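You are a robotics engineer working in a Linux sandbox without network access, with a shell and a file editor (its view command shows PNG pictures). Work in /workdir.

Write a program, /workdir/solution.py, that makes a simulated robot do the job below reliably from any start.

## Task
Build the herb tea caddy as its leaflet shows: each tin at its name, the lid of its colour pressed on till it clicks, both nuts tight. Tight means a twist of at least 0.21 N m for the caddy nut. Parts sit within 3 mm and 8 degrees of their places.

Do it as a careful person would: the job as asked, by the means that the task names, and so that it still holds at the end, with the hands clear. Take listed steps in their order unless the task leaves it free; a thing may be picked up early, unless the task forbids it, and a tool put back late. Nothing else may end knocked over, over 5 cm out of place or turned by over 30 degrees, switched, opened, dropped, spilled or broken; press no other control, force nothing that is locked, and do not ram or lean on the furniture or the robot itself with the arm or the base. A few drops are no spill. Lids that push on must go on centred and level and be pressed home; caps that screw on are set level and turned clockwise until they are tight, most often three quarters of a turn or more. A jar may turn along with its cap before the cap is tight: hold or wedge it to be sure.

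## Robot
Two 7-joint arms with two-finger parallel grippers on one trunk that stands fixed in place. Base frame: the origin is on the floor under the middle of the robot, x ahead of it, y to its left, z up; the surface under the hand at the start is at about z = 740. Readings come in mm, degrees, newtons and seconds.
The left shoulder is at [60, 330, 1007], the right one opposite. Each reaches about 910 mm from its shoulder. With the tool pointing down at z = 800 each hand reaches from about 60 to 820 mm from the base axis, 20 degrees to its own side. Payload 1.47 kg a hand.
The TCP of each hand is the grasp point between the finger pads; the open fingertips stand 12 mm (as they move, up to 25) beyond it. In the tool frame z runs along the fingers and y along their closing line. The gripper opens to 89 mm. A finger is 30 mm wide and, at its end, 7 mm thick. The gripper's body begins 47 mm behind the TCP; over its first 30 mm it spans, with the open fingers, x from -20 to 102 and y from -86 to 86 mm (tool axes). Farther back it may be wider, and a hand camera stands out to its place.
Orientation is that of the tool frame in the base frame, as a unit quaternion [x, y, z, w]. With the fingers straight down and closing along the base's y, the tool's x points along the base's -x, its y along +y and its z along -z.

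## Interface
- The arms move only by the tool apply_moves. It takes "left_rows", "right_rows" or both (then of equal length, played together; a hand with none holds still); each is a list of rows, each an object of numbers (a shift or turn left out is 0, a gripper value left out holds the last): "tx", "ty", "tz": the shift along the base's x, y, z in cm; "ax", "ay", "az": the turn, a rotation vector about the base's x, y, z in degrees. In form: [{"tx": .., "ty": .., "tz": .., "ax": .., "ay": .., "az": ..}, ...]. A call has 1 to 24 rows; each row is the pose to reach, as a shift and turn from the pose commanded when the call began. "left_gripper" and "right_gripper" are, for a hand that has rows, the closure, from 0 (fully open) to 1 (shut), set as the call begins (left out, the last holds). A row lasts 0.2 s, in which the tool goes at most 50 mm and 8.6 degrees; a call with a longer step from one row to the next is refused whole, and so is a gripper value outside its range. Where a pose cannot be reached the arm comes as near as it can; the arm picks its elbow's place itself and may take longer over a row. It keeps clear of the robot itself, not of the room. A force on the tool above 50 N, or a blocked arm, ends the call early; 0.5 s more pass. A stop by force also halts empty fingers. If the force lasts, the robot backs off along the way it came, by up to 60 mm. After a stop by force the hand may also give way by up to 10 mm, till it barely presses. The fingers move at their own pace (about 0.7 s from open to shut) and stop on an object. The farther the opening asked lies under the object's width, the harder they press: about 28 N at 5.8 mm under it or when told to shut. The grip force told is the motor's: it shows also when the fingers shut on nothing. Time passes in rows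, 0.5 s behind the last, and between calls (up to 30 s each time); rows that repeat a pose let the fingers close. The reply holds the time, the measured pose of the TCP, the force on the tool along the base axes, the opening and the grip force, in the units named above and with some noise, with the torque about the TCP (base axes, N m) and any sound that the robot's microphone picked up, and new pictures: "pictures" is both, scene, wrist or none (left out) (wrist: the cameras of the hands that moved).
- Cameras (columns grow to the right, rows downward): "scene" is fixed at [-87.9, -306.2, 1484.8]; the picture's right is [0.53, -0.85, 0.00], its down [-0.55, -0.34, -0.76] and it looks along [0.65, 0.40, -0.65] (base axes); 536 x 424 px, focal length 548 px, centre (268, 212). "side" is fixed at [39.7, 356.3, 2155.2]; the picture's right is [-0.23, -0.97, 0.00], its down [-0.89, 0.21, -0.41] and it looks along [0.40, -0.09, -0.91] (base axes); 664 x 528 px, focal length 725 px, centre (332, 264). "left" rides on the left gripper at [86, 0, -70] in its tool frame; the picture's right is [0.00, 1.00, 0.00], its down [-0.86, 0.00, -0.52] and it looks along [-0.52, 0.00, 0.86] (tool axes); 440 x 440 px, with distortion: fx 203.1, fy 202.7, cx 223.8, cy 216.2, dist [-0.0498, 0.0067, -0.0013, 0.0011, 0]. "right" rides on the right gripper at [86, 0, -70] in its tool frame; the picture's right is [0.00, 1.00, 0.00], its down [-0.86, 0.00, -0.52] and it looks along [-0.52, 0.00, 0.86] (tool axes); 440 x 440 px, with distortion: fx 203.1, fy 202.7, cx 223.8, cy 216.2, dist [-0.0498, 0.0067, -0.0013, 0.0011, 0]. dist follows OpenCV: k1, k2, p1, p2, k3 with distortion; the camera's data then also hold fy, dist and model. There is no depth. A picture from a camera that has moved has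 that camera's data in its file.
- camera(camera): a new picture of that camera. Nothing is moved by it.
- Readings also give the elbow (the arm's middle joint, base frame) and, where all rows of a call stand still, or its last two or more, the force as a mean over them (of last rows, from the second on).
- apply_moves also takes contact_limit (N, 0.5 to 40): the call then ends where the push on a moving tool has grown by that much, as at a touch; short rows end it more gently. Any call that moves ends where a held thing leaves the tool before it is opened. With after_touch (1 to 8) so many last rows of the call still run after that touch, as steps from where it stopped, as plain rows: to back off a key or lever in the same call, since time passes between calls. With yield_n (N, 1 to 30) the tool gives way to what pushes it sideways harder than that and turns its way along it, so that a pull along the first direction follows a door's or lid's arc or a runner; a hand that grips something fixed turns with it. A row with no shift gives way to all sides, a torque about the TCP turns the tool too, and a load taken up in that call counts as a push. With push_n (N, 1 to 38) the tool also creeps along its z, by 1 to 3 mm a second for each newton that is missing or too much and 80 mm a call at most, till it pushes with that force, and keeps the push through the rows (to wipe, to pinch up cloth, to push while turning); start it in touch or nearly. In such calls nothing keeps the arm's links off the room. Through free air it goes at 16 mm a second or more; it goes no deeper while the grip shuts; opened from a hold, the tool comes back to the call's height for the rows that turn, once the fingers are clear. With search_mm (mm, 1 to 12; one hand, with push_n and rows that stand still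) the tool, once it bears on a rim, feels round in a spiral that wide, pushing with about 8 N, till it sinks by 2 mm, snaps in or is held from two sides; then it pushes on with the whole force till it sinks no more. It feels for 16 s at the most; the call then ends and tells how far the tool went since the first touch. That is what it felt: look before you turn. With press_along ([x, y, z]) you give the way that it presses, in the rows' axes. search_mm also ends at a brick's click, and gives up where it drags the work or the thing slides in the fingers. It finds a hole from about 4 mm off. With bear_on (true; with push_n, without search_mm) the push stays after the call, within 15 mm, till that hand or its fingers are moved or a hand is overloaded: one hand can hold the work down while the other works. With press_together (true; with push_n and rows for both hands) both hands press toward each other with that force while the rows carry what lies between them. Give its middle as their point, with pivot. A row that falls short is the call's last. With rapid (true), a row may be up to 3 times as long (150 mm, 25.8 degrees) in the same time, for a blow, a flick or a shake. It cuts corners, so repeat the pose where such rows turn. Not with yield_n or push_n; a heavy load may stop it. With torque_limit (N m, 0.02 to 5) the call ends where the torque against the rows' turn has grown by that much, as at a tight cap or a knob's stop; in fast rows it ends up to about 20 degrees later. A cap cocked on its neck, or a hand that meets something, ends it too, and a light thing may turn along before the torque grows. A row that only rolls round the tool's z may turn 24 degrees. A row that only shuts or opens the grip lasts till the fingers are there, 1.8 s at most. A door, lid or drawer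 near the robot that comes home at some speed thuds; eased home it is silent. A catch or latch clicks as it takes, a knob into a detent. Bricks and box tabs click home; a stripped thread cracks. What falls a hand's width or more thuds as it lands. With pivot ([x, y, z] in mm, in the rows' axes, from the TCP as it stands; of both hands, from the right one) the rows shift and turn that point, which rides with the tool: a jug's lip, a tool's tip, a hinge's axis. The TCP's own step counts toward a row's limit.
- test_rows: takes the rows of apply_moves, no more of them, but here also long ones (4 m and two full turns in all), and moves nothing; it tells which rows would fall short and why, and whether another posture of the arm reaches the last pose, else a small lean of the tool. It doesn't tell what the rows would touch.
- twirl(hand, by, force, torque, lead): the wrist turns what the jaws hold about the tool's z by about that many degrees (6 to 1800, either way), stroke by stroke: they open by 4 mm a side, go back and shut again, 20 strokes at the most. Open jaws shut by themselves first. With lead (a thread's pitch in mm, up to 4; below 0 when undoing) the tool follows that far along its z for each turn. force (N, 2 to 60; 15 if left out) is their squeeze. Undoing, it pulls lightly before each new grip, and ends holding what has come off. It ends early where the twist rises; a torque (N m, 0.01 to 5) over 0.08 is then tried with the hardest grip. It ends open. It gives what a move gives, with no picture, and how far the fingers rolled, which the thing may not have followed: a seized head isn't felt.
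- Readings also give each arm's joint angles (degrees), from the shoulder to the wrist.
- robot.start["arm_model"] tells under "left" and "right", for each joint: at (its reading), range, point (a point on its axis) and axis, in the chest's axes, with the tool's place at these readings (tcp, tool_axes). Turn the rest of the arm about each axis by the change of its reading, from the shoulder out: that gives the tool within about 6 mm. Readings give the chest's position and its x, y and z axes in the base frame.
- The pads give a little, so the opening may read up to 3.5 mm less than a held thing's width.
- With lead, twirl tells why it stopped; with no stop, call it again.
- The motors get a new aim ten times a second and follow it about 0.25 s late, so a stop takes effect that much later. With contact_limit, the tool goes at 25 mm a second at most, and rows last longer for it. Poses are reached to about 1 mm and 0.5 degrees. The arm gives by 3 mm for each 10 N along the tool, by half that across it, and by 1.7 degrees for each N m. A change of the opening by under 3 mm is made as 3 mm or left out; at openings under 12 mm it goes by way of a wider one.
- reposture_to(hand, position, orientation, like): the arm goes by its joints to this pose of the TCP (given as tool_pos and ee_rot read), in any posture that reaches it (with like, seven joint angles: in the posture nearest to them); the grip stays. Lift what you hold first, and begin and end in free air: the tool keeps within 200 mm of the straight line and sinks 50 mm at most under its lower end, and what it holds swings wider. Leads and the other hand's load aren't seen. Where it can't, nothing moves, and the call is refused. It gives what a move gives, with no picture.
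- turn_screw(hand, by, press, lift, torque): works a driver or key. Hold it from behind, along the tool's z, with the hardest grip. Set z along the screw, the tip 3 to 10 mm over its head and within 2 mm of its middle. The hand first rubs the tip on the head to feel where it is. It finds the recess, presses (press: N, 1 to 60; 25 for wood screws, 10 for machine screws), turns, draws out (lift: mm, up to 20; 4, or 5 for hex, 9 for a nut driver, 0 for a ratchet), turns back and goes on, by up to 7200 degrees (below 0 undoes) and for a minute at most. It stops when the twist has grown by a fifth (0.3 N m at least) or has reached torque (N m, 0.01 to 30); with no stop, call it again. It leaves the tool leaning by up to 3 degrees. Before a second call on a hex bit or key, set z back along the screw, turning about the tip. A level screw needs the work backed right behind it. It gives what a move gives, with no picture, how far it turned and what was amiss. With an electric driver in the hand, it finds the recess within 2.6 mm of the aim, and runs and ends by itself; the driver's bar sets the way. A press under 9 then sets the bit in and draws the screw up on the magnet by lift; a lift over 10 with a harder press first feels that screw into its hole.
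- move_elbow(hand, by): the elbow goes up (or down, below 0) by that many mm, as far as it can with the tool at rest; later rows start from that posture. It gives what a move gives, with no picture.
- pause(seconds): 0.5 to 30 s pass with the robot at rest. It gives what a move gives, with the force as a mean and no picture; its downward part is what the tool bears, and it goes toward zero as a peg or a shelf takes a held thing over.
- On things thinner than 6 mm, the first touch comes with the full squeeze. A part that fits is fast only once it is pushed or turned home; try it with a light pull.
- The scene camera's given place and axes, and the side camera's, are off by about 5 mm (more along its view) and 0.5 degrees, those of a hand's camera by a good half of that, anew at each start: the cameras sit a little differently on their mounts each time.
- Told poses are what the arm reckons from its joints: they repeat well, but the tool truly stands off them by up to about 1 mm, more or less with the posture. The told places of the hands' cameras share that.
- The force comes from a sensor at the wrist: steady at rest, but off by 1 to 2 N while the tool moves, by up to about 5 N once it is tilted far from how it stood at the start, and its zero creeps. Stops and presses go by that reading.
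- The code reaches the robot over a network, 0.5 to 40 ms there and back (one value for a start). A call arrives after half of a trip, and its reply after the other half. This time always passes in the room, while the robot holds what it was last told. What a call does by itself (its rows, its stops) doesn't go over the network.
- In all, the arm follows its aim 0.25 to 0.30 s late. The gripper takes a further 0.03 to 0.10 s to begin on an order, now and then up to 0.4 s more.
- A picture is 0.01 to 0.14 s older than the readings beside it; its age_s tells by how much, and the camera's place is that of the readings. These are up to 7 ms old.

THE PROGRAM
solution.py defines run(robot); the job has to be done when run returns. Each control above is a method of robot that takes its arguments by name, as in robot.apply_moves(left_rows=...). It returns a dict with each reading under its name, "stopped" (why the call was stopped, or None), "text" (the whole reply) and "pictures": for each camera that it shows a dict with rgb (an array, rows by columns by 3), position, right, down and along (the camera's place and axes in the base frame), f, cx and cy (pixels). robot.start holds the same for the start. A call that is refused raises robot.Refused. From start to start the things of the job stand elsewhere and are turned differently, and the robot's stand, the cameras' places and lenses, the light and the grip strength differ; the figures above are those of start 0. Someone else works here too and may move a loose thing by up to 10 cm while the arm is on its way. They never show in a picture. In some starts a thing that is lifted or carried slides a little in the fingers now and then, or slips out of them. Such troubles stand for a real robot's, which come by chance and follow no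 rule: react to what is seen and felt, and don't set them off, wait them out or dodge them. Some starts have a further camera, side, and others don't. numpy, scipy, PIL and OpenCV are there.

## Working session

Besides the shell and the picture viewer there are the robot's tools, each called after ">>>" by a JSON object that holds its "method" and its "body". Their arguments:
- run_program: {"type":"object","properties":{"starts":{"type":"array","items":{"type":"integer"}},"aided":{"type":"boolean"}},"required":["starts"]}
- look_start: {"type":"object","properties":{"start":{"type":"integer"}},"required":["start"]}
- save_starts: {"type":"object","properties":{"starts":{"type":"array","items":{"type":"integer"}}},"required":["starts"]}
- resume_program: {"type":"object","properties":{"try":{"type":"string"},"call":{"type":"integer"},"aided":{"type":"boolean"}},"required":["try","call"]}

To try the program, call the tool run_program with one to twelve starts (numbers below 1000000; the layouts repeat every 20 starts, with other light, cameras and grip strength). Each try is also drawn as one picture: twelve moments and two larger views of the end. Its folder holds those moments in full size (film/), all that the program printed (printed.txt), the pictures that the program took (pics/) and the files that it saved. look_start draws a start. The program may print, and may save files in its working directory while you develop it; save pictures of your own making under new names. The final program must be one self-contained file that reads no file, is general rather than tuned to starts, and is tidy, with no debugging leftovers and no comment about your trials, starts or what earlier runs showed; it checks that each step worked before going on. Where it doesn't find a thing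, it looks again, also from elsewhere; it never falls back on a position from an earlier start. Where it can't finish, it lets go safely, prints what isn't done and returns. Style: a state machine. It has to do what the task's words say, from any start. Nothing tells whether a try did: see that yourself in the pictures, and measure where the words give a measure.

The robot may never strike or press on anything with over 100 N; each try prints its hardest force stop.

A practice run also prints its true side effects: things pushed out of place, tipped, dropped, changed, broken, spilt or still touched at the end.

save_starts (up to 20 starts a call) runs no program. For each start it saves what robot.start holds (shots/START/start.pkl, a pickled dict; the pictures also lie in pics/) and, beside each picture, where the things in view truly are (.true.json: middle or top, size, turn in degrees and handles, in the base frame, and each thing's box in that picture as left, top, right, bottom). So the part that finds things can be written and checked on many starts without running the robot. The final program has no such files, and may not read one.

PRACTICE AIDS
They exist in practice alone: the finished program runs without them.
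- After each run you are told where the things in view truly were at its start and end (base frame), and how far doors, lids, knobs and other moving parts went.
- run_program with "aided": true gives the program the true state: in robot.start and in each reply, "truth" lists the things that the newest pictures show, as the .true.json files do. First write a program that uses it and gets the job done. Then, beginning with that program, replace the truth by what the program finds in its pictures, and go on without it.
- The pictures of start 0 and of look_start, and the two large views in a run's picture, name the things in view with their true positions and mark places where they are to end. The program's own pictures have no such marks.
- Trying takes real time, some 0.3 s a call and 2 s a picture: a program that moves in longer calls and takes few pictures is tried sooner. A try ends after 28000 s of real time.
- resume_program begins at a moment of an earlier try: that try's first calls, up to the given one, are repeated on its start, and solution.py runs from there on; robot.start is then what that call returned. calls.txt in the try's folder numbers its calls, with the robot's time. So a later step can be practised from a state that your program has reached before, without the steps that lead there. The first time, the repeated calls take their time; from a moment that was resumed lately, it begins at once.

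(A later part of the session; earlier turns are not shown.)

```bash
cd /workdir; cat src/p6_job.py
```

```text
# ---------------------------------------------------------------- the job

# Where the cameras stand for a look over the table, as the left arm takes them; mirrored for the right.
LOOKOUTS = {"left": ((500, 570, 1080), (660, 580, 1110), (540, 420, 1100), (640, 280, 1130),
                     (480, 230, 1080), (560, 80, 1110)),
            "right": ((470, -10, 1080), (660, -30, 1130), (560, -140, 1080), (680, -230, 1110),
                      (470, -280, 1080))}
MOST_TROUBLES = 8
HARDEST_PRESS = 45.0
TIGHT = 0.3
MOST_STROKES = 60


def axis_offset(yielded, middle):
    """Where a nut's axis lies from the tool's middle pose, given how the hand has yielded after a stroke."""
    before, after = (middle.turned(spin(s * STROKE)).x[:2] for s in (1, -1))
    offset = np.linalg.solve(np.eye(2) - np.outer(after, before), yielded[:2])
    return np.append(offset, 0) / max(1.0, norm(offset) / 2)


class Job:
    """The state machine. Each state does one step, checks it and returns the next state."""

    def __init__(self, robot):
        self.link = Link(robot)
        self.left, self.right = Arm(self.link, "left"), Arm(self.link, "right")
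        self.scene = Scene()
        self.planner = Planner(self.scene, self.left, self.right)
        self.arm, self.part, self.plan = self.left, self.scene.parts[0], None
        self.turn, self.middle = 0, None
        self.surveyed = self.inspected = self.lost = False
        self.last_seen = None
        self.visits = collections.Counter()

    def run(self, state):
        while state:
            self.visits[self.part, state.__name__] += 1
            try:
                if state == self.pick and self.visits[self.part, "pick"] > MOST_TROUBLES + 3:
                    raise Trouble("it has been taken up too often")
                state = state()
            except Trouble as trouble:
                print(f"{self.part.name}: {trouble}")
                self.part.troubles += 1
                self.lost = isinstance(trouble, Lost)
                if self.part.troubles > MOST_TROUBLES + 2:
                    break
                state = self.recover if self.part.troubles <= MOST_TROUBLES else self.give_up
        missing = [part.name for part in self.scene.parts if not part.done]
        print("Not done: " + ", ".join(missing) if missing else "The caddy is built.")

    # ------------------------------------------------------------ moves and looks that states share

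    @property
    def other(self):
        return self.right if self.arm is self.left else self.left

    def go(self, goal, gap=None):
        """Go to the goal by a clear way."""
        arm = self.arm
        arm.play(self.scene.route(arm, goal, max(arm.gap, gap or 0)), gap, free=True)
        if arm.pose.apart(goal) > 3:
            arm.move(goal)

    def park(self):
        self.go(self.arm.posed(np.array([300.0, 520.0 * self.arm.side, 1060.0]), -UP, 180))

    def travel(self, goal, gap=None):
        """Go to the goal in a posture that is fit for work there."""
        if self.arm.cramped:
            self.park()
            self.arm.unfold()
        self.go(goal, gap)

    def use(self, arm):
        """Go on with this arm. The other one is parked, unless it holds out a part."""
        if arm is not self.arm:
            other = self.arm
            if not other.held:
                self.scene.hands = [hand(arm.pose, arm.gap)] if arm.held else []
                self.park()
            self.scene.hands = [hand(other.pose, other.gap)] if other.held else []
            self.arm = arm

    def look_at(self, point, height, twist, back=0):
        """A view from about that height, with the tool pointing at the point or standing so far back from it."""
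        arm = self.arm
        for lean in range(0, 41, 8):
            way = arm.leaning(point, lean)
            tool = arm.posed(point - way * height, way, twist) @ Pose((back, 0, 0))
            if arm.slack(tool) > 0:
                break
        self.travel(arm.drawn_in(tool), None if arm.held else FULL_GAP)
        return arm.look()

    def look_over_table(self, shift=(0, 0, 0)):
        views = {}
        for arm in (self.right, self.left):
            self.use(arm)
            self.park()
            for lens in np.add(LOOKOUTS[arm.name], shift):
                tool = arm.posed(lens, arm.leaning(lens, 31), 180)
                self.go(arm.drawn_in(tool.shifted(-tool.R @ arm.camera.mount.p)), FULL_GAP)
                views.setdefault(arm, []).append(arm.look())
            if not self.surveyed:
                arm.camera.take_balance([view.rgb for view in views[arm]])
        return views[self.right] + views[self.left]

    def follow_box(self, view):
        """Keep track of the box. Tells whether it was still about where it had been."""
        scene = self.scene
        if scene.track_box([view]):
            return True
        print("The box is not where it was.")
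        centre = scene.box.pose.p
        seats = [part for part in scene.parts if part.seat]
        for height in (230, 300):
            views = [self.look_at(centre, height, twist) for twist in (80, 180, 280)]
            for part in seats:
                part.pose = None
            found = scene.find(scene.box, views, around(centre, 300))
            scene.carry_along()
            if found and scene.track_box(views):
                return False
        raise Trouble("the box is not to be seen")

    def off_centre(self, part):
        """Whether it is worth while to slide this tin or lid toward the middle of its cell."""
        return norm((part.seat.p - part.place.p) * LEVEL) > 1.9 and self.visits[part, "centre"] < 3

    def goal(self):
        """The tool's pose with the held part in its place."""
        target = self.plan.spot or self.scene.target(self.part).turned(spin(self.turn))
        return self.scene.placing(self.part, self.arm.hold, target)

    def sight(self, view):
        """Correct the loose part's pose by a new view. Tells whether it shows there."""
        part, scene = self.part, self.scene
        if self.other.held:
            return scene.refit(part, [view], HELD_OUT)
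        if len(part.views) > 2:
            may_lean = part.disturbed or part.handling in (TIN, LID) and part.tilt < 45
            scene.refit(part, part.views + [view], LOOSE if may_lean else RESTING)
        scene.settle(part)
        before = part.pose
        starts = [before.shifted(spin(a)[:, 0] * 7) for a in range(0, 360, 60)]
        if not scene.refit(part, [view], SLIDING, starts, least=FOUND if part.shape.round else LIKELY):
            return False
        part.views = part.views + [view] if part.views and norm(part.pose.p - before.p) < 3 else []
        return True

    def let_go(self, gap, back):
        arm = self.arm
        arm.held = None
        arm.grip(gap)
        arm.withdraw(-arm.pose.z, back)

    def back_off(self):
        """Open the fingers if they press, and draw the hand up clear of all things."""
        arm = self.arm
        if arm.reading("finger_force") > 12:
            arm.grip(min(FULL_GAP, arm.gap + 8))
        back = APPROACH if self.scene.hands else max(0, TABLE + 120 - hand(arm.pose, arm.gap).bottom)
        arm.move(arm.drawn_in(arm.aim.shifted(-arm.pose.z * back)))

    def take_seat(self):
        part = self.part
        seat = self.scene.box.pose.inverse() @ part.pose
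        part.seat = Pose(seat.p, spin(heading(seat.x))).at_height(part.place.p[2])
        self.scene.carry_along()

    def fingertips_over(self, top):
        """Bring the shut fingers over this point. Gives the tool's pose with their tips on it."""
        arm = self.arm
        tool = Pose(top + UP * tip_length(0), downward(heading(-arm.pose.x)))
        arm.move(tool.shifted(UP * 25), 0)
        arm.grip(0)
        return tool

    def straddle(self):
        """Bring the open fingers round a round part that sits in the box. Gives the tool's pose."""
        arm, part = self.arm, self.part
        grip = top_grip(part, 0)
        turn = self.planner.setting(arm, part, grip.inverse(), part.pose)[1]
        if turn is None:
            raise Trouble("there is no room for the fingers")
        self.travel((part.pose.turned(spin(turn)) @ grip).shifted(UP * 40), part.shape.width + part.handling.release)
        if not self.follow_box(arm.look()):
            raise Trouble("the box has been moved")
        tool = part.pose.turned(spin(turn)) @ grip
        arm.move(tool.shifted(UP * 30))
        if arm.feel(tool, 4, 4):
            raise Trouble("the fingers met something on the way down")
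        return tool

    def feel_round(self, goal):
        """Bear down on the edge that has caught the part, and go round in a spiral. Tells whether it sank."""
        arm, (reach, turn, push) = self.arm, self.part.handling.wiggle
        sunk = arm.pose.p[2] - 2.5
        arm.bear_down([goal] * 2, push)
        if self.part.handling is NUT:
            if arm.pose.p[2] > sunk:
                arm.bear_down([arm.aim] * 2, 8, search_mm=reach)
            return arm.pose.p[2] < sunk
        for steps in np.arange(1, 43).reshape(-1, 7):
            if arm.pose.p[2] > sunk:
                arm.bear_down([goal.turned(spin(turn * (k / 42) ** 0.5 * math.sin(0.6 * k)))
                               .shifted(spin(52 * k)[:, 0] * reach * (k / 42) ** 0.7) for k in steps], push)
        return arm.pose.p[2] < sunk

    # ------------------------------------------------------------ states

    def survey(self):
        """Find all things, and find out how the cameras sit on the hands."""
        scene = self.scene
        views = self.look_over_table((0, 15 * self.part.troubles, 10 * self.part.troubles))
        if not scene.find(scene.box, views):
            raise Trouble("the box is not to be seen")
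        scene.find(scene.leaflet, views, BACK_AREA)
        close = [self.look_at(scene.box.pose.p, 125, twist) for twist in (180, 290, 60)]
        own = [view for view in views if view.camera is self.left.camera] + close
        scene.stand_box()
        calibrate(self.left.camera, [scene.box], own, SLIDING)
        lids = [lid for lid in scene.of_kind(LID) if scene.find(lid, views)]
        calibrate(self.right.camera, [scene.box] + lids, views + close, LOOSE)
        scene.track_box(own)
        scene.find(scene.leaflet, views, BACK_AREA)
        for lid in lids:
            lid.pose = None
        for thing in scene.of_kind(LID) + scene.of_kind(TIN, HANDLE, LONG_DIVIDER, CROSS_DIVIDER, NUT) + scene.mats:
            scene.find(thing, views + close)
        scene.stands = [Thing("stands", stands_shape(part.shape.solids[0].half[0]), part.pose)
                        for part in scene.of_kind(LONG_DIVIDER, CROSS_DIVIDER) if part.pose]
        self.surveyed = True
        return self.choose

    def choose(self):
        """Take up the leaflet's next part."""
        if not self.scene.next_part:
            return self.finish
        self.part = self.scene.next_part
        if not self.planner.box_in_reach(self.scene.box.pose):
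            return self.fetch_box
        if self.part.handling is HANDLE and not self.inspected:
            return self.inspect
        if self.part.handling is NUT and self.part.seat:
            return self.regain
        return self.locate if self.part.pose else self.search

    def fetch_box(self):
        """Slide the box within reach by its nearer lug."""
        self.use(self.left)
        scene, arm = self.scene, self.arm
        grips = [Pose((s * 121, 0, tip_length(35) - 12), downward(yaw)) for s in SIGNS for yaw in (0, 180)]
        goal = self.planner.box_shift()
        grip = min(grips, key=lambda g: strain(arm, scene.box.pose @ g) + strain(arm, goal @ g))
        self.travel((scene.box.pose @ grip).shifted(UP * APPROACH), 60)
        if self.follow_box(arm.look()):
            tool = scene.box.pose @ grip
            if arm.feel(tool, 4, 4):
                raise Trouble("the fingers met something at the box")
            arm.grip(0)
            if abs(arm.gap - 35) > 5:
                raise Trouble("the fingers missed the box")
            arm.feel(goal @ grip, 25, 4)
            scene.box.pose = scene.box.pose.turned(spin(heading(arm.pose.x) - heading(tool.x)), tool.p)
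            scene.box.pose = scene.box.pose.shifted((arm.pose.p - tool.p) * LEVEL)
            scene.carry_along()
            arm.grip(60)
            arm.withdraw(UP, APPROACH)
            self.follow_box(self.look_at(scene.box.pose.p, 125, arm.twist(arm.pose)))
        if not self.planner.box_in_reach(scene.box.pose):
            raise Trouble("the box is still out of reach")
        return self.choose

    def search(self):
        """Look for the part round where it last was, then all over the table."""
        scene, part = self.scene, self.part
        if part.pose:
            self.last_seen = part.middle
        part.pose, part.seat, part.disturbed, views = None, None, part.troubles > 0, []
        if self.last_seen is not None:
            centre = self.last_seen * LEVEL + UP * (TABLE + 20)
            self.use(min((self.left, self.right), key=lambda arm: norm(centre - arm.shoulder)))
            views = [self.look_at(centre, 200, twist, 50) for twist in (70, 180, 290)]
            scene.track_box(views)
            if scene.find(part, views, around(centre, 230), part.disturbed, LIKELY):
                return self.locate
        self.last_seen = None
        views += self.look_over_table((0, -20 * part.troubles, 10 * part.troubles))
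        if scene.find(part, views, AREA, part.disturbed):
            return self.locate
        raise Trouble("it is not to be seen")

    def locate(self):
        """Look at the part from close by and settle how to take it."""
        part = self.part
        for _ in range(3):
            plan = self.plan = self.planner.plan(part)
            if self.visits[part, "make_room"] < 5 and self.planner.blocker(part, plan):
                return self.make_room
            if not plan:
                raise Lost("there is no way to take it")
            self.use(plan.arm)
            before, doubtful = part.pose, part.disturbed or part.tilt > 45
            tool = before @ plan.grip
            if part.tilt > 4 and len(part.views) > 2:
                twist = 180 + wrap(self.arm.twist(tool) - 90, 200)
                part.views = part.views + [self.look_at(part.middle, 120, twist)]
            self.travel(tool.shifted(-tool.z * APPROACH), plan.gap)
            view = self.arm.look()
            if not self.sight(view):
                raise Lost("it is not where it was")
            if doubtful and not self.other.held and (part.shape.round or part.tilt > 45):
                self.scene.try_flipped(part, part.views[-2:] or [view])
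            if part.pose.apart(before) < 5 and self.arm.reaches(part.pose @ plan.grip):
                return self.pick
        raise Lost("it does not show clearly")

    def make_room(self):
        """Turn to the loose part that stands in the way of the fingers, to set it aside."""
        self.part = self.planner.blocker(self.part, self.plan)
        return self.locate

    def pick(self):
        """Go down round the part, look once more, shut the fingers and lift."""
        arm, part, plan = self.arm, self.part, self.plan
        tool = part.pose @ plan.grip
        way = [tool.shifted(-tool.z * back) for back in (APPROACH, 55, 40, 40)]
        arm.play(arm.path(arm.aim, way[0]) + way[1:], free=True)
        if arm.feel(tool, 4, 4) and arm.feel(tool, 4) and norm(arm.pose.p - tool.p) > 2:
            part.shunned.append(tool)
            raise Trouble("the fingers met something on the way down")
        if not self.sight(arm.look()):
            raise Lost("it is not between the fingers")
        tool = part.pose @ plan.grip
        if norm(tool.p - arm.pose.p) > 1.5:
            arm.feel(Pose(tool.p, arm.aim.R), 4)
        hold = arm.pose.inverse() @ part.pose
        askew = min(0.4, abs(hold.z[1]), norm(hold.z[::2]))
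        arm.grip(0)
        if not -3 < arm.gap - plan.grip.width < 3 + askew * part.handling.depth:
            part.shunned.append(tool)
            raise Lost(f"the fingers shut to {arm.gap:.0f} mm")
        arm.held, arm.width = part, plan.grip.width
        arm.hold = centred(part, hold, arm.square)
        part.seat, part.views = None, []
        return self.take_over if self.other.held else self.lift

    def lift(self):
        """Raise the part a little, and go on only if nothing comes up with it."""
        arm, part, start = self.arm, self.part, self.arm.aim
        arm.play([start.shifted(UP * 5)] * 2)
        if arm.load[2] < -5:
            arm.play([start] * 2)
            self.let_go(self.plan.gap, APPROACH)
            part.shunned.append(start)
            raise Trouble("it does not come free")
        arm.withdraw(UP, APPROACH - 5)
        return self.carry

    def carry(self):
        """Settle where the held part goes next."""
        if self.arm.hold.z[2] > -0.5:
            return self.hold_out
        due = self.arm is self.left and self.part is self.scene.next_part
        return self.aim if self.plan.spot or due else self.set_aside

    def hold_out(self):
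        """Measure how the part sits in the fingers, and hold its top toward the other hand."""
        arm, part = self.arm, self.part
        view = arm.look()
        askew = [part.pose.turned(rot(view.tool.x * s * 12), part.middle) for s in SIGNS if not part.shape.round]
        self.scene.refit(part, [view], HELD_ASKEW if askew else part.handling.held, askew, view.tool.R, enough=1.0)
        arm.hold = view.tool.inverse() @ part.pose
        self.travel(self.planner.meeting(arm, part))
        return self.locate

    def take_over(self):
        """Both hands hold the part. The one that brought it lets go."""
        taker, self.arm = self.arm, self.other
        self.let_go(self.arm.gap + 16, APPROACH)
        self.use(taker)
        return self.carry

    def aim(self):
        """Hold the part over its place and measure how it sits in the fingers."""
        arm, part, scene = self.arm, self.part, self.scene
        hover = UP * (APPROACH if self.plan.spot else part.handling.hover)
        for _ in range(4):
            if not part.shape.round:
                arm.hold = centred(part, arm.hold, arm.square)
            if not self.plan.spot:
                self.turn = self.planner.setting(arm, part, arm.hold, scene.target(part))[1]
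                if self.turn is None:
                    return self.set_aside
            goal = self.goal()
            self.travel(goal.shifted(hover))
            view = arm.look()
            slid = [part.pose.shifted(-UP * d) for d in (3, 6, 9) if part.shape.round]
            scene.refit(part, [view], part.handling.held if arm.square else HELD_ASKEW, slid, view.tool.R, enough=1.0)
            arm.hold = view.tool.inverse() @ part.pose
            if not self.plan.spot:
                if not self.follow_box(view):
                    continue
                if part.tin and scene.refit(part.tin, [view], SLIDING):
                    part.tin.seat = scene.box.pose.inverse() @ part.tin.pose
            if self.goal().apart(goal) < 5:
                return self.set_down if self.plan.spot else self.insert
        raise Trouble("it does not come to rest over its place")

    def set_aside(self):
        """Choose a spot for a part that cannot be put in as it is held."""
        self.plan.spot = self.planner.spot(self.arm, self.part, self.arm.hold)[1]
        if not self.plan.spot:
            raise Trouble("there is no room to set it down")
        return self.aim

    def set_down(self):
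        """Set the part on its spot and let go."""
        arm, part, goal = self.arm, self.part, self.goal()
        arm.move(goal.shifted(UP * 25))
        for _ in range(3):
            if not arm.feel(goal.shifted(-UP * 12), 3) or arm.pose.p[2] < goal.p[2] + 5:
                break
        else:
            part.shunned.append(self.plan.spot)
            raise Trouble("something is in the way on the spot")
        self.let_go(self.plan.gap, APPROACH)
        part.pose = self.plan.spot
        if not self.sight(arm.look()):
            raise Lost("it does not stand where it was set down")
        return self.choose

    def insert(self):
        """Lower the part into its place, feeling round where it bears on an edge."""
        arm, way, goal = self.arm, self.part.handling, self.goal()
        arm.play([goal.shifted(UP * (way.hover - down)) for down in (0, 6, 12, 12)], free=True)
        for _ in range(5):
            arm.feel(goal.shifted(-UP * 4), way.touch, 2.0)
            if arm.pose.p[2] < goal.p[2] + way.short:
                return self.start_nut if way is NUT else self.release
            if not self.feel_round(goal):
                break
            goal = arm.pose.at_height(goal.p[2])
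        raise Trouble("it does not go in")

    def release(self):
        """Let go of the part in its place."""
        part = self.part
        self.take_seat()
        divider = part.handling in (LONG_DIVIDER, CROSS_DIVIDER)
        self.let_go(part.shape.width + part.handling.release, 35 if divider else APPROACH)
        return self.tamp if divider else self.verify

    def tamp(self):
        """Push the divider down till it is flush with the rim."""
        arm, part = self.arm, self.part
        tool = self.fingertips_over(part.pose.p)
        for limit in (4, 8, 15):
            arm.feel(tool.shifted(-UP * 8), limit)
            proud = arm.pose.p[2] - tool.p[2]
            if proud < 2:
                arm.withdraw(UP, APPROACH - 10)
                return self.verify
        part.pose = part.pose.shifted(UP * proud)
        raise Trouble("it does not go down")

    def verify(self):
        """See that the part sits in its place."""
        scene, part = self.scene, self.part
        self.arm.grip(FULL_GAP)
        views, least = [self.arm.look()], FOUND if part.handling is TIN else LIKELY
        if not (self.follow_box(views[0]) and scene.refit(part, views, SEATED, least=least)):
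            views = [self.look_at(part.pose.p, 100, twist) for twist in (100, 260)]
            if not (self.follow_box(views[-1]) and scene.refit(part, views, SEATED, least=least)):
                raise Trouble("it does not show in its place")
        part.seat, part.views = scene.box.pose.inverse() @ part.pose, []
        if norm((part.seat.p - part.place.p) * LEVEL) > (5.5 if part.handling in (TIN, LID) else 2.5):
            raise Trouble("it sits off its place")
        if part.tin:
            part.tin.seat = part.seat.at_height(part.tin.seat.p[2])
            return self.press
        if part.handling is TIN and self.off_centre(part):
            return self.centre
        part.done = True
        return self.choose

    def centre(self):
        """Take a tin that stands off the middle of its cell by its top or its lid, and slide it there."""
        arm, part = self.arm, self.part
        tool = self.straddle()
        arm.grip(0)
        arm.feel(tool.shifted((self.scene.box.pose.out(part.place.p) - part.pose.p) * LEVEL), 3, 1.0)
        for moved in filter(None, (part, part.tin)):
            moved.seat = moved.place.at_height(moved.seat.p[2])
        self.scene.carry_along()
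        self.let_go(part.shape.width + part.handling.release, APPROACH)
        return self.inspect if part.tin else self.verify

    def press(self):
        """Press the lid home with the shut fingertips."""
        arm, lid = self.arm, self.part
        tool = self.fingertips_over(self.scene.target(lid).p)
        arm.feel(tool.shifted(-UP * 6), 4)
        if abs(arm.pose.p[2] - tool.p[2]) > 3:
            raise Trouble("it does not lie level on its tin")
        snapped = False
        while not snapped and arm.load[2] < HARDEST_PRESS - 2 and arm.pose.p[2] > tool.p[2] - 5:
            arm.play([arm.aim.shifted(-UP * min(2.5, (HARDEST_PRESS - arm.load[2]) / 4))] * 2)
            snapped = "snap" in self.link.reply["text"]
        arm.move(tool.shifted(UP * 40))
        if not snapped:
            raise Trouble("it does not click")
        lid.seat = lid.seat.at_height(lid.place.p[2] + LID_HOME - LID_SET)
        lid.done = True
        return self.choose

    def inspect(self):
        """Before the handle covers them, see that all tins stand in the middle of their cells."""
        self.use(self.left)
        scene = self.scene
        views = [self.look_at(scene.box.pose.p, 150, twist) for twist in (100, 260)]
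        if not self.follow_box(views[-1]):
            return self.choose
        scene.track_box(views)
        for lid in scene.of_kind(LID):
            if scene.refit(lid, views, SEATED):
                lid.seat = scene.box.pose.inverse() @ lid.pose
        for self.part in filter(self.off_centre, scene.of_kind(LID)):
            return self.centre
        self.inspected = True
        return self.choose

    def start_nut(self):
        """Catch the thread by a first turn under a light push."""
        arm, nut = self.arm, self.part
        start = arm.aim
        tool = Pose(nut.pose.p, downward(heading(-start.x)))
        self.take_seat()
        arm.held = None
        arm.bear_down([start.turned(spin(a), tool.p) for a in np.linspace(0, -STROKE, 7)], 4)
        self.middle = tool.at_height((nut.pose @ top_grip(nut, 0)).p[2])
        return self.tighten

    def regain(self):
        """Go back to a nut that already sits on its stud."""
        self.use(self.left)
        self.middle = self.straddle()
        return self.tighten

    def tighten(self):
        """Screw the nut down in short strokes that keep the fingers clear of the handle.

        It is tight when it withstands the wrist, or has halted the hand several times early in a stroke.
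        """
        arm, nut, halts = self.arm, self.part, 0

        def sweep(last, dip, gap, **options):
            first = wrap(heading(arm.aim.x) - heading(self.middle.x))
            turns = np.linspace(first, last, 1 + math.ceil(abs(last - first) / 19 + 0.01))
            poses = [self.middle.turned(spin(a)).shifted(-UP * dip) for a in turns]
            return arm.play([arm.aim] + poses, gap, **options)

        for _ in range(MOST_STROKES):
            sweep(STROKE, 0, nut.shape.width + nut.handling.release, free=True)
            unloaded = arm.reading("wrist_torque")[2]
            stopped = sweep(-STROKE, 1.0, 0, torque_limit=TIGHT)
            if arm.gap < nut.shape.width - 3:
                nut.seat = None
                raise Trouble("it is not on its stud")
            if arm.gap > nut.shape.width + 3:
                raise Trouble("the fingers meet the handle")
            if stopped or arm.reading("wrist_torque")[2] - unloaded > 0.15:
                halts += wrap(heading(arm.pose.x) - heading(self.middle.x)) > 0
                sweep(STROKE / 2, 0, nut.shape.width + nut.handling.release, free=True)
                if halts > 2 or arm.wrench(TIGHT):
                    return self.release
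            else:
                self.middle = self.middle.shifted(0.4 * axis_offset(arm.pose.p - arm.aim.p, self.middle))
        raise Trouble("it does not get tight")

    def recover(self):
        """Get the hands clear after a trouble and go back to a state that looks afresh."""
        part = self.part
        if not self.surveyed:
            return self.survey
        for arm in (self.left, self.right):
            if arm.held and abs(arm.gap - arm.width) > 4:
                arm.held, self.lost = None, True
        if not self.arm.held:
            self.back_off()
            if self.scene.hands or self.other.held:
                self.use(self.other)
        arm = self.arm
        if arm.held:
            arm.move(arm.drawn_in(arm.aim.shifted(UP * max(0, TABLE + 90 - part.bottom))))
            self.plan.spot = None
            return self.carry if part.troubles % 2 or arm.hold.z[2] > -0.5 else self.set_aside
        if not (part.done or part.handling is NUT):
            part.seat = None
        return self.search if self.lost or not part.pose else self.choose

    def give_up(self):
        """Put down what a hand holds and leave."""
        if self.other.held:
            self.back_off()
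            self.use(self.other)
        arm = self.arm
        if arm.held:
            places, yaws, rooms = self.planner.free_ground(arm.held)
            near = np.linalg.norm((places - arm.shoulder) * LEVEL, axis=1) < 660
            best = np.argmax(rooms - 1000 * ~near)
            tool = arm.posed(arm.pose.p, -UP, 180)
            part = arm.held.at(tool @ arm.hold)
            tool = tool.shifted(places[best] - part.middle * LEVEL - UP * part.bottom)
            self.travel(tool.shifted(UP * APPROACH))
            arm.feel(tool.shifted(-UP * 15), 4)
        self.let_go(min(FULL_GAP, arm.gap + 12), APPROACH)
        return self.finish

    def finish(self):
        self.park()


def run(robot):
    job = Job(robot)
    job.run(job.survey)
```

```bash
cd /workdir; cat src/p5_plan.py
```

```text
# ---------------------------------------------------------------- the parts and the scene

AREA = ((330, -560), (1000, 860))
BACK_AREA = ((680, -330), (1100, 680))
MARGIN = 15.0
APPROACH = 70.0
STROKE = 27.0
MEETING = np.array([560.0, 0.0, 880.0])


@dataclass(frozen=True)
class Handling:
    """How a kind of part is taken and put in. Lengths are in mm, angles in degrees, forces in N."""

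    depth: float                    # of the fingertips below its top
    release: float                  # the opening beyond its width when it is let go
    hover: float                    # above its place, for the last look
    touch: float                    # the push that counts as a touch
    wiggle: tuple                   # shift, turn and push with which it feels its way in
    held: tuple = HELD_FAST         # how far its pose in the fingers may be off
    short: float = 2.8              # how far above its place the hand may stop
    sink: float = 0                 # how far it still has to go down once it has been put in
    spins: tuple = (0, 180)         # the turns in which it fits its place
    leans: tuple = (0, -8, 8)       # of the fingers about their closing line
    rolls: tuple = (0,)             # of the fingers about its length
    offsets: tuple = (0,)           # of the fingers along its length


ANY_SPIN = tuple(range(0, 360, 15))
LONG_DIVIDER = Handling(18, 12, 60, 3, (2.2, 0.6, 2), short=16, rolls=(0, -5, 5), offsets=(0, -57, 57))
CROSS_DIVIDER = Handling(12, 12, 48, 3, (2.2, 0.8, 2), sink=12.5, rolls=(0, -5, 5))
TIN = Handling(19, 5.5, 70, 3, (4.0, 0, 2), HELD_LOOSELY, short=10, spins=ANY_SPIN)
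LID = Handling(11, 5, 34, 2.5, (2.5, 0, 1.5), HELD_LOOSELY, spins=ANY_SPIN)
HANDLE = Handling(18, 16, 44, 3, (2.2, 0.5, 2), short=10, rolls=(0, -7, 7, -14, 14, -21, 21), offsets=(0, -15, 15))
NUT = Handling(10.4, 7, 26, 2.5, (3.0, 0, 6), HELD_LEVEL, short=3.5, sink=6, leans=(0,))
LID_SET, LID_HOME = 7.3, 6.2


class Part(Thing):
    """place is where it belongs and seat where it has been put, both in the box's frame.

    shunned has the poses at which taking it or setting it down has failed. A part that had to be
    searched for after a trouble is disturbed: it may have fallen over.
    """

    def __init__(self, name, shape, handling, place, tin=None):
        super().__init__(name, shape)
        self.handling, self.place, self.tin = handling, place, tin
        self.seat = None
        self.done = self.disturbed = False
        self.troubles = 0
        self.shunned = []


def leaflet_parts():
    """The parts in the order of the leaflet."""
    parts = [Part("long divider", divider_shape(89.5, (-30, 30)), LONG_DIVIDER, Pose((0, 0, -0.5)))]
    parts += [Part(f"{which} cross divider", divider_shape(59.5, ()), CROSS_DIVIDER, Pose((x, 0, -0.5), spin(90)))
              for which, x in (("first", 30), ("second", -30))]
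    tins = {colour: Part(f"{colour} tin", tin_shape(colour), TIN, Pose((*cell, 60 - BOX_DEPTH)))
            for colour, cell in CELLS.items()}
    parts += tins.values()
    parts += [Part(f"{colour} lid", lid_shape(colour), LID, tin.place.shifted(UP * LID_SET), tin)
              for colour, tin in tins.items()]
    parts.append(Part("handle", handle_shape(), HANDLE, Pose((0, 0, FOOT_TOP + 76))))
    parts += [Part(f"{which} nut", nut_shape(), NUT, Pose((x, 0, FOOT_TOP + 14)))
              for which, x in (("first", STUD_X), ("second", -STUD_X))]
    return parts


def around(point, reach):
    """The piece of the table's area round the point."""
    centre = np.clip(point[:2], *AREA)
    return np.clip([centre - reach, centre + reach], *AREA)


class Scene:
    """What is known of the things on the table. hands has the other hand while a part is handed over."""

    def __init__(self):
        self.box = Thing("box", box_shape())
        self.leaflet = Thing("leaflet", leaflet_shape())
        self.mats = [Thing("mat", mat_shape(160, 139)), Thing("mat", mat_shape(158, 128))]
        self.table = Thing("table", Shape([block(2000, 2000, (-400, 0))]), Pose(UP * TABLE))
        self.stands, self.hands = [], []
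        self.parts = leaflet_parts()

    @property
    def next_part(self):
        return next((part for part in self.parts if not part.done), None)

    def of_kind(self, *kinds):
        return [part for part in self.parts if any(part.handling is kind for kind in kinds)]

    def others(self, thing=None):
        """The things that may hide this one."""
        return [t for t in (self.box, self.leaflet, *self.parts, *self.hands) if t.pose and t is not thing]

    def obstacles(self, thing=None):
        return self.others(thing) + [t for t in (self.table, *self.mats, *self.stands) if t.pose]

    def floor(self, points):
        """The height of the table or mat under each point, and how far off the next mat's edge is."""
        heights, margins = np.full(points.shape[:-1], TABLE), np.full(points.shape[:-1], math.inf)
        for mat in (mat for mat in self.mats if mat.pose):
            outside = (np.abs(mat.pose.into(points)[..., :2]) - mat.shape.solids[0].half[:2]).max(-1)
            heights[outside < -3] += mat.shape.height
            margins = np.minimum(margins, np.abs(outside))
        return heights, margins

    def settle(self, part):
        """A part that is seen about on the table or a mat rests on it."""
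        skin = part.surface()[0]
        above = (skin[:, 2] - self.floor(skin)[0]).min()
        if -12 < above < 5:
            part.pose = part.pose.shifted(-UP * above)

    def find(self, thing, views, area=AREA, fallen=False, least=FOUND):
        """Search the views for the thing; for a fallen one also on other things. Tells whether it is there."""
        others = self.others(thing) + [mat for mat in self.mats if thing in self.mats and mat.pose]
        search, best = Search(thing, views, others, *area, fallen), (0.0, None)
        for height in (6, 23, 50, 72) if fallen else (6 if thing.shape.width else 0,):
            if best[0] < search.enough:
                best = max(best, search.best(TABLE + height), key=first_item)
        if best[0] > least:
            thing.pose, thing.views = best[1], list(views)
        return best[0] > least

    def try_flipped(self, part, views):
        """Take the part as lying the other way round if that fits the views clearly better."""
        trial, others = part.at(part.flipped), self.others(part)
        if part.handling in (LID, NUT) and abs(part.tilt - 90) > 45:
            better = shows_underside(part, views[-1], others) != (part.tilt > 90)
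        elif part.shape.slots:
            better = slots_filled(trial, views) < slots_filled(part, views) - 0.1
        else:
            fit([trial], views, others, RESTING, COARSE)
            better = merit(trial, views, others) > 1.15 * merit(part, views, others)
        if better:
            part.pose = trial.pose

    def refit(self, thing, views, slack, starts=(), axes=np.eye(3), enough=SURE, least=FOUND):
        """Fit the thing anew, from other starts too till the merit is enough. Tells whether the last view shows it.

        A fit that strays far counts only if it is clearly better than the pose that was known.
        """
        others, best = self.others(thing), (0.0, thing.pose)

        def rated(pose):
            edges, colours = evidence(thing.at(pose), views[-1:], others)
            return edges * (0.45 + 0.55 * colours), pose

        for start in (thing.pose, *starts):
            trial = thing.at(start)
            fit([trial], views, others, slack, COARSE, axes)
            best = max(best, rated(trial.pose), key=first_item)
            if best[0] > enough:
                break
        if norm(best[1].p - thing.pose.p) > 3 and rated(thing.pose)[0] > 0.9 * best[0]:
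            best = rated(thing.pose)
        if best[0] > least:
            thing.pose = best[1]
        return best[0] > least

    def stand_box(self):
        """The box stands level on the table."""
        self.box.pose = Pose(self.box.pose.p, spin(heading(self.box.pose.x))).at_height(TABLE + BOX_HEIGHT)
        return self.box.pose

    def track_box(self, views):
        """Follow the box, with all that sits in it. Tells whether it is about where it was."""
        pose = self.stand_box()
        starts = [pose.shifted(spin(a)[:, 0] * 6) for a in range(0, 360, 90)]
        starts += [pose.turned(spin(3 * s)) for s in SIGNS]
        seen = self.refit(self.box, views, SLIDING, starts)
        self.carry_along()
        return seen

    def carry_along(self):
        for part in self.parts:
            if part.seat:
                part.pose = self.box.pose @ part.seat

    def target(self, part):
        """Where the hand has to put the part. A lid goes onto its tin as that stands."""
        if part.tin:
            return self.box.pose @ Pose(part.tin.seat.p).at_height(part.place.p[2])
        return self.box.pose @ part.place.shifted(UP * part.handling.sink)

    def placing(self, part, hold, target):
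        """The tool's pose with the part on the target, or a little over it if the fingertips come down first."""
        tool = target @ hold.inverse()
        short = self.floor(target.p[None])[0][0] + 1 - hand(tool, part.shape.width).bottom
        return tool.shifted(UP * np.clip(short, 0, 7))

    def rooms(self, movers, obstacles, most):
        return np.array([min(mover.clearance(thing, most) for mover in movers) for thing in obstacles])

    def crowding(self, movers, part):
        """A cost that grows as the movers come near things other than the part."""
        rooms = self.rooms(movers, self.obstacles(part), 8.0)
        if rooms.min() < -1:
            return math.inf
        return float(((8 - rooms) ** 2).sum() / 4 + 40 * np.maximum(0, 1.5 - rooms).sum())

    def route(self, arm, goal, gap):
        """The poses of the lowest way to the goal that keeps the hand and its load clear."""
        start, obstacles = arm.aim, self.obstacles(arm.held)

        def movers(tool):
            return [hand(tool, gap)] + ([arm.held.at(tool @ arm.hold)] if arm.held else [])

        def room(tool):
            return self.rooms(movers(tool), obstacles, MARGIN).min()

        def raised(tool, level):
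            return arm.drawn_in(tool.shifted(UP * max(0, level - min(m.bottom for m in movers(tool)))))

        ends = [(tool, room(tool)) for tool in (start, goal)]
        for height in (105, 150, 210, 290):
            stops = [start, raised(start, TABLE + height), raised(goal, TABLE + height), goal]
            poses = [pose for a, b in itertools.pairwise(stops) if a.apart(b) > 1 for pose in arm.path(a, b) + [b]]
            halves = [Pose((a.p + b.p) / 2, b.R) for a, b in itertools.pairwise(poses) if norm(a.p - b.p) > 20]
            if all(room(tool) > min(MARGIN, *(at + 0.15 * tool.apart(end) for end, at in ends)) - 1.5
                   for tool in poses + halves):
                return poses
        raise Trouble("there is no clear way")


# ---------------------------------------------------------------- planning grips and moves

class Grip(Pose):
    """The tool's pose in a part's frame, and the width that the fingers find there."""

    def __init__(self, pose, width):
        super().__init__(pose.p, pose.R)
        self.width = width


@dataclass
class Plan:
    """How to move a part. With a spot it is only brought there, to be taken anew."""

    arm: Arm
    grip: Grip
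    gap: float      # the opening on the way to the part
    cost: float
    spot: Pose = None


def centred(part, hold, square=True):
    """The part's pose in the tool's frame once the fingers have shut on it, square or corner to corner."""
    if square and abs(hold.z[1]) < 0.6:
        z = unit(hold.z * [1, 0, 1])
        y = np.array([0, 1 if part.shape.round or hold.y[1] > 0 else -1, 0])
        hold = Pose(hold.p, np.array([cross(y, z), y, z]).T)
    return hold.shifted(-hold.out(part.shape.solids[0].pose.p) * [0, 1, 0])


def grip_at(width, depth, beyond, lean, offset=0.0, roll=0.0):
    """The grip with the fingertips so far beyond a point at that depth."""
    axes = rot((roll, 0, 0)) @ rot((0, lean, 0)) @ downward(0)
    return Grip(Pose(np.array([offset, 0, -depth]) + axes[:, 2] * (beyond - tip_length(width)), axes), width)


def top_grip(part, lean, offset=0.0, roll=0.0):
    beyond = 6 - 15 * abs(math.tan(math.radians(lean)))
    return grip_at(part.shape.width, part.handling.depth - 6, beyond, lean, offset, roll)


def low_grips(part):
    """Grips that leave the part's top free for the other hand, with their costs."""
    shape, leans = part.shape, (0, -8, 8)
    if not shape.round:
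        length, thickness, depth = shape.solids[0].half
        slope = math.radians(part.tilt - 90)
        beyond = thickness * math.cos(slope) + depth * abs(math.sin(slope)) - 1.5
        return [(3 * abs(lean) + abs(abs(offset) - 50) / 3,
                 grip_at(2 * depth, depth, beyond - abs(lean) / 4, lean, offset, s * part.tilt))
                for lean in leans for s in SIGNS for offset in np.linspace(12 - length, length - 12, 15)]
    width, beyond = (16, 4) if part.handling is NUT else (shape.width, part.handling.depth)
    grips = [(abs(lean), grip_at(width, shape.height, beyond - abs(lean) / 4, 180 + lean)) for lean in leans]
    if part.handling is TIN:
        grips += [(abs(lean), grip_at(width, 46, 10, s * 90 + lean)) for s in SIGNS for lean in leans]
    return grips


def all_round(part, grip):
    return [Grip(Pose(R=spin(yaw)) @ grip, grip.width) for yaw in (ANY_SPIN if part.shape.round else (0, 180))]


def strain(arm, tool):
    """A cost that grows toward the ends of the arm's reach and of the wrist's twist."""
    if not (arm.reaches(tool) and arm.reaches(tool.shifted(UP * APPROACH))):
        return math.inf
    return (abs(arm.twist(tool) - 180) / 75) ** 3 + max(0, 12 - arm.slack(tool)) / 2


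class Planner:
    def __init__(self, scene, worker, helper):
        self.scene, self.worker, self.helper = scene, worker, helper

    def plan(self, part):
        """Put the part in directly, or stand it elsewhere first, or hand it from one arm to the other."""
        if self.worker.held or self.helper.held:
            taker = self.helper if self.worker.held else self.worker
            return self.best_grip(part, [(cost, taker, grip) for cost, grip in self.taking_grips(part)])
        return self.direct(part) or self.relay(part) or self.best_grip(part, [
            (cost + extra + self.slant(part, turned), arm, turned) for cost, grip in low_grips(part)
            for turned in all_round(part, grip) for arm, extra in ((self.helper, 0), (self.worker, 40))
            if self.slant(part, turned) < 25])

    def blocker(self, part, plan):
        """A loose part that can be taken, and that leaves the fingers too little room at the next part."""
        if part is not self.scene.next_part or self.worker.held or self.helper.held:
            return None
        needs, least = (hand(part.pose @ plan.grip, plan.gap), 2.5) if plan else (part, 30.0)
        loose = [other for other in self.scene.parts if other.pose and not other.seat and other is not part]
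        rooms = self.scene.rooms([needs], loose, least)
        return next((loose[k] for k in np.argsort(rooms) if rooms[k] < least and self.plan(loose[k])), None)

    @staticmethod
    def slant(part, grip):
        """A cost that grows as the fingers point away from straight down."""
        return angle(part.pose.R @ grip.z, -UP) ** 2 / 100

    @staticmethod
    def taking_grips(part):
        return [(abs(offset), grip) for offset in ((0,) if part.shape.round else range(-48, 49, 12))
                for grip in all_round(part, top_grip(part, 0, offset))]

    def best_grip(self, part, choices):
        """The cheapest of these (cost, arm, grip) that finds room at the part."""
        rated = []
        for cost, arm, grip in choices:
            tool = part.pose @ grip
            cost += strain(arm, tool) + 25 * sum(tool.apart(tried) < 25 for tried in part.shunned)
            rated += [(cost + extra, arm, grip, grip.width + more) for more, extra in ((20, 0), (12, 6), (7, 16))]
        best, least = None, math.inf
        for cost, arm, grip, gap in sorted(rated, key=first_item):
            if cost >= least:
                break
            tool = part.pose @ grip
            hands = [hand(tool, grip.width)] + [hand(tool.shifted(-tool.z * back), gap) for back in (0, 30)]
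            cost += self.scene.crowding(hands, part)
            if cost < least:
                best, least = Plan(arm, grip, gap, cost), cost
        return best

    def meeting(self, giver, part):
        """The pose in which the giver's hand best holds out the part for the other to take it by its top."""
        taker, own = self.helper if giver is self.worker else self.worker, giver.hold.inverse()
        rated = []
        for cost, grip in self.taking_grips(part):
            room = hand(grip, grip.width + 12).clearance(hand(own, giver.width), 8.0)
            facing = swing(own.z - grip.z, [0, -giver.side, 0])
            for turn, rise in itertools.product(range(0, 360, 15), (0, 40, 80, 120)) if room > -1 else ():
                pose = Pose(MEETING + UP * rise, rot((0, turn, 0)) @ facing)
                giving, taking = pose @ own, pose @ grip
                upward = (giving.z + taking.z) @ [-0.5, 0, 1] - (giving.x + taking.x)[2] / 4
                effort = strain(giver, giving) + strain(taker, taking) + 10 * upward + rise / 10
                rated.append((cost - room + effort, pose, grip))
        for cost, pose, grip in sorted(rated, key=first_item):
            movers = [part.at(pose), hand(pose @ own, FULL_GAP), hand(pose @ grip, FULL_GAP)]
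            if cost < math.inf and self.scene.rooms(movers, self.scene.obstacles(part), 40.0).min() > 30:
                return pose @ own
        raise Trouble("it cannot be handed over")

    def setting(self, arm, part, hold, target):
        """The cheapest way to set the held part on the target: its cost and the turn of the part."""
        upright, best = self.scene.placing(part, hold, target), (math.inf, None)
        drop = (upright @ hold).p[2] - target.p[2]
        for turn in part.handling.spins:
            tool = upright.turned(spin(turn), target.p)
            swings = [tool.turned(spin(s * STROKE)) for s in SIGNS] if part.handling is NUT else []
            cost = 20 * drop + max(strain(arm, pose) for pose in [tool, *swings])
            cost += norm(tool.z * LEVEL) * angle(tool.z * LEVEL, arm.radial(tool.p)) / 10
            if cost < best[0]:
                cost += self.scene.crowding([hand(tool, part.shape.width + part.handling.release)], part)
                best = min(best, (cost, turn), key=first_item)
        return best

    def direct(self, part):
        """A grip with which the working arm can put the part into the box."""
        way, choices = part.handling, []
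        if part.tilt > 30 or part is not self.scene.next_part:
            return None
        for lean, offset in itertools.product(way.leans, way.offsets):
            hold = top_grip(part, lean, offset).inverse()
            cost = self.setting(self.worker, part, hold, self.scene.target(part))[0]
            cost += abs(lean) + abs(offset)
            choices += [(cost + 1.5 * abs(roll), self.worker, grip) for roll in way.rolls
                        for grip in all_round(part, top_grip(part, lean, offset, roll))]
        return self.best_grip(part, choices)

    def relay(self, part):
        """A grip and a spot with which either arm stands the part where the working arm can take it."""
        if part.handling is TIN:
            grips = [(lean ** 2 / 100 + extra, grip_at(part.shape.width, depth, 8, lean))
                     for lean in range(-56, 57, 8) for depth, extra in ((28, 0), (15, 8))]
        else:
            grips = [(lean ** 2 / 30, top_grip(part, lean)) for lean in range(-16, 17, 8)]
            if part.shape.round and part.tilt > 30:
                grips += [(20, grip_at(part.shape.width, 2, 1.2, s * 45)) for s in SIGNS]
        plans = [self.best_grip(part, [(cost + self.slant(part, turned), arm, turned)
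                                       for turned in all_round(part, grip) if self.slant(part, turned) < 40])
                 for cost, grip in grips for arm in (self.worker, self.helper)]
        best, least = None, math.inf
        for plan in sorted(filter(None, plans), key=lambda plan: plan.cost)[:10]:
            if plan.cost + 5 < least:
                cost, plan.spot = self.spot(plan.arm, part, centred(part, plan.grip.inverse()))
                if plan.cost + cost < least:
                    best, least = plan, plan.cost + cost
        return best

    def free_ground(self, part):
        """Places and turns between the mats' outer edges, and the room round the part if it stands level there."""
        scene, cell = self.scene, 10
        length, radius = part.shape.skin.max(0)[:2]
        bounds = np.vstack([t.surface()[1] for t in (scene.box, *scene.mats) if t.pose])
        low, high = bounds.min(0)[:2] + radius, bounds.max(0)[:2] - radius
        places = np.stack(np.meshgrid(*map(np.arange, low, high, (cell, cell)), [0.0]), -1)[:, :, 0]
        places[..., 2], margins = scene.floor(places)
        rooms = [t.distance(places + UP * z) for t in scene.others(part) + scene.stands for z in (8, 40)]
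        rooms = (np.min(rooms, axis=0) - radius) * (margins > radius + 10)
        found, reach = [], round((length - radius) / cell)
        for yaw in range(0, 180, 30) if reach else (0,):
            spine, end = np.zeros([2 * reach + 1] * 2, np.uint8), np.round(spin(yaw)[:2, 0] * reach).astype(int)
            cv2.line(spine, (reach - end).tolist(), (reach + end).tolist(), 1)
            along = cv2.erode(rooms, spine, borderValue=0)
            found.append(np.dstack([places, np.full(rooms.shape, yaw), along]).reshape(-1, 5))
        found = np.vstack(found)
        return found[:, :3], found[:, 3], found[:, 4]

    def spot(self, arm, part, hold):
        """The cost and the pose of the best spot for this arm to stand the part on."""
        places, yaws, rooms = self.free_ground(part)
        far, near = (np.linalg.norm((places - a.shoulder) * LEVEL, axis=1) for a in (self.worker, arm))
        costs = np.maximum(0, far - 650) + np.maximum(0, near - 650) / 4 + 1.5 * np.maximum(0, 45 - rooms)
        costs += np.maximum(0, places[:, 0].min() + 80 - places[:, 0]) / 4
        costs += sum(50 * (np.linalg.norm((places - tried.p) * LEVEL, axis=1) < 60) for tried in part.shunned)
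        costs[(rooms < 8) | (far > 700)] = math.inf
        best = (math.inf, None)
        for _ in range(12):
            k = np.argmin(costs + 0.02 * np.linalg.norm(places - part.pose.p, axis=1))
            if costs[k] + 3 >= best[0]:
                break
            pose = Pose(places[k] + UP * part.shape.height, spin(yaws[k]))
            cost, turn = self.setting(arm, part, hold, pose)
            if costs[k] + cost < best[0]:
                best = (costs[k] + cost, pose.turned(spin(turn)))
            costs[np.linalg.norm(places - places[k], axis=1) < 30] = math.inf
        return best

    def box_in_reach(self, box):
        points = box.out([(s * STUD_X, 0, 45) for s in SIGNS] + [(*cell, 45) for cell in CELLS.values()])
        return all(self.worker.slack(Pose(p + UP * APPROACH, downward(0))) > 3 for p in points)

    def box_shift(self):
        """The least move of the box that brings all its places within the working arm's reach."""
        scene = self.scene
        box, inward = scene.box.pose, -self.worker.radial(scene.box.pose.p)
        loose = [t for t in scene.obstacles(scene.box) if t is not scene.table and not getattr(t, "seat", None)]
        least = min(4.0, scene.rooms([scene.box], loose, 4.0).min()) - 0.5
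        moves = itertools.product(range(10, 150, 5), range(-60, 61, 20), (0, -8, 8, -16, 16))
        for far, side, turn in sorted(moves, key=lambda m: m[0] + abs(m[1]) / 20 + abs(m[2])):
            shift = spin(side) @ inward
            way = [box.turned(spin(turn * s)).shifted(shift * far * s) for s in (0.25, 0.5, 0.75, 1)]
            if (self.box_in_reach(way[-1].shifted(-inward * 5))
                    and scene.rooms([scene.box.at(pose) for pose in way], loose, 4.0).min() > least):
                return way[-1]
        raise Trouble("the box is out of reach and has no room to be moved")
```

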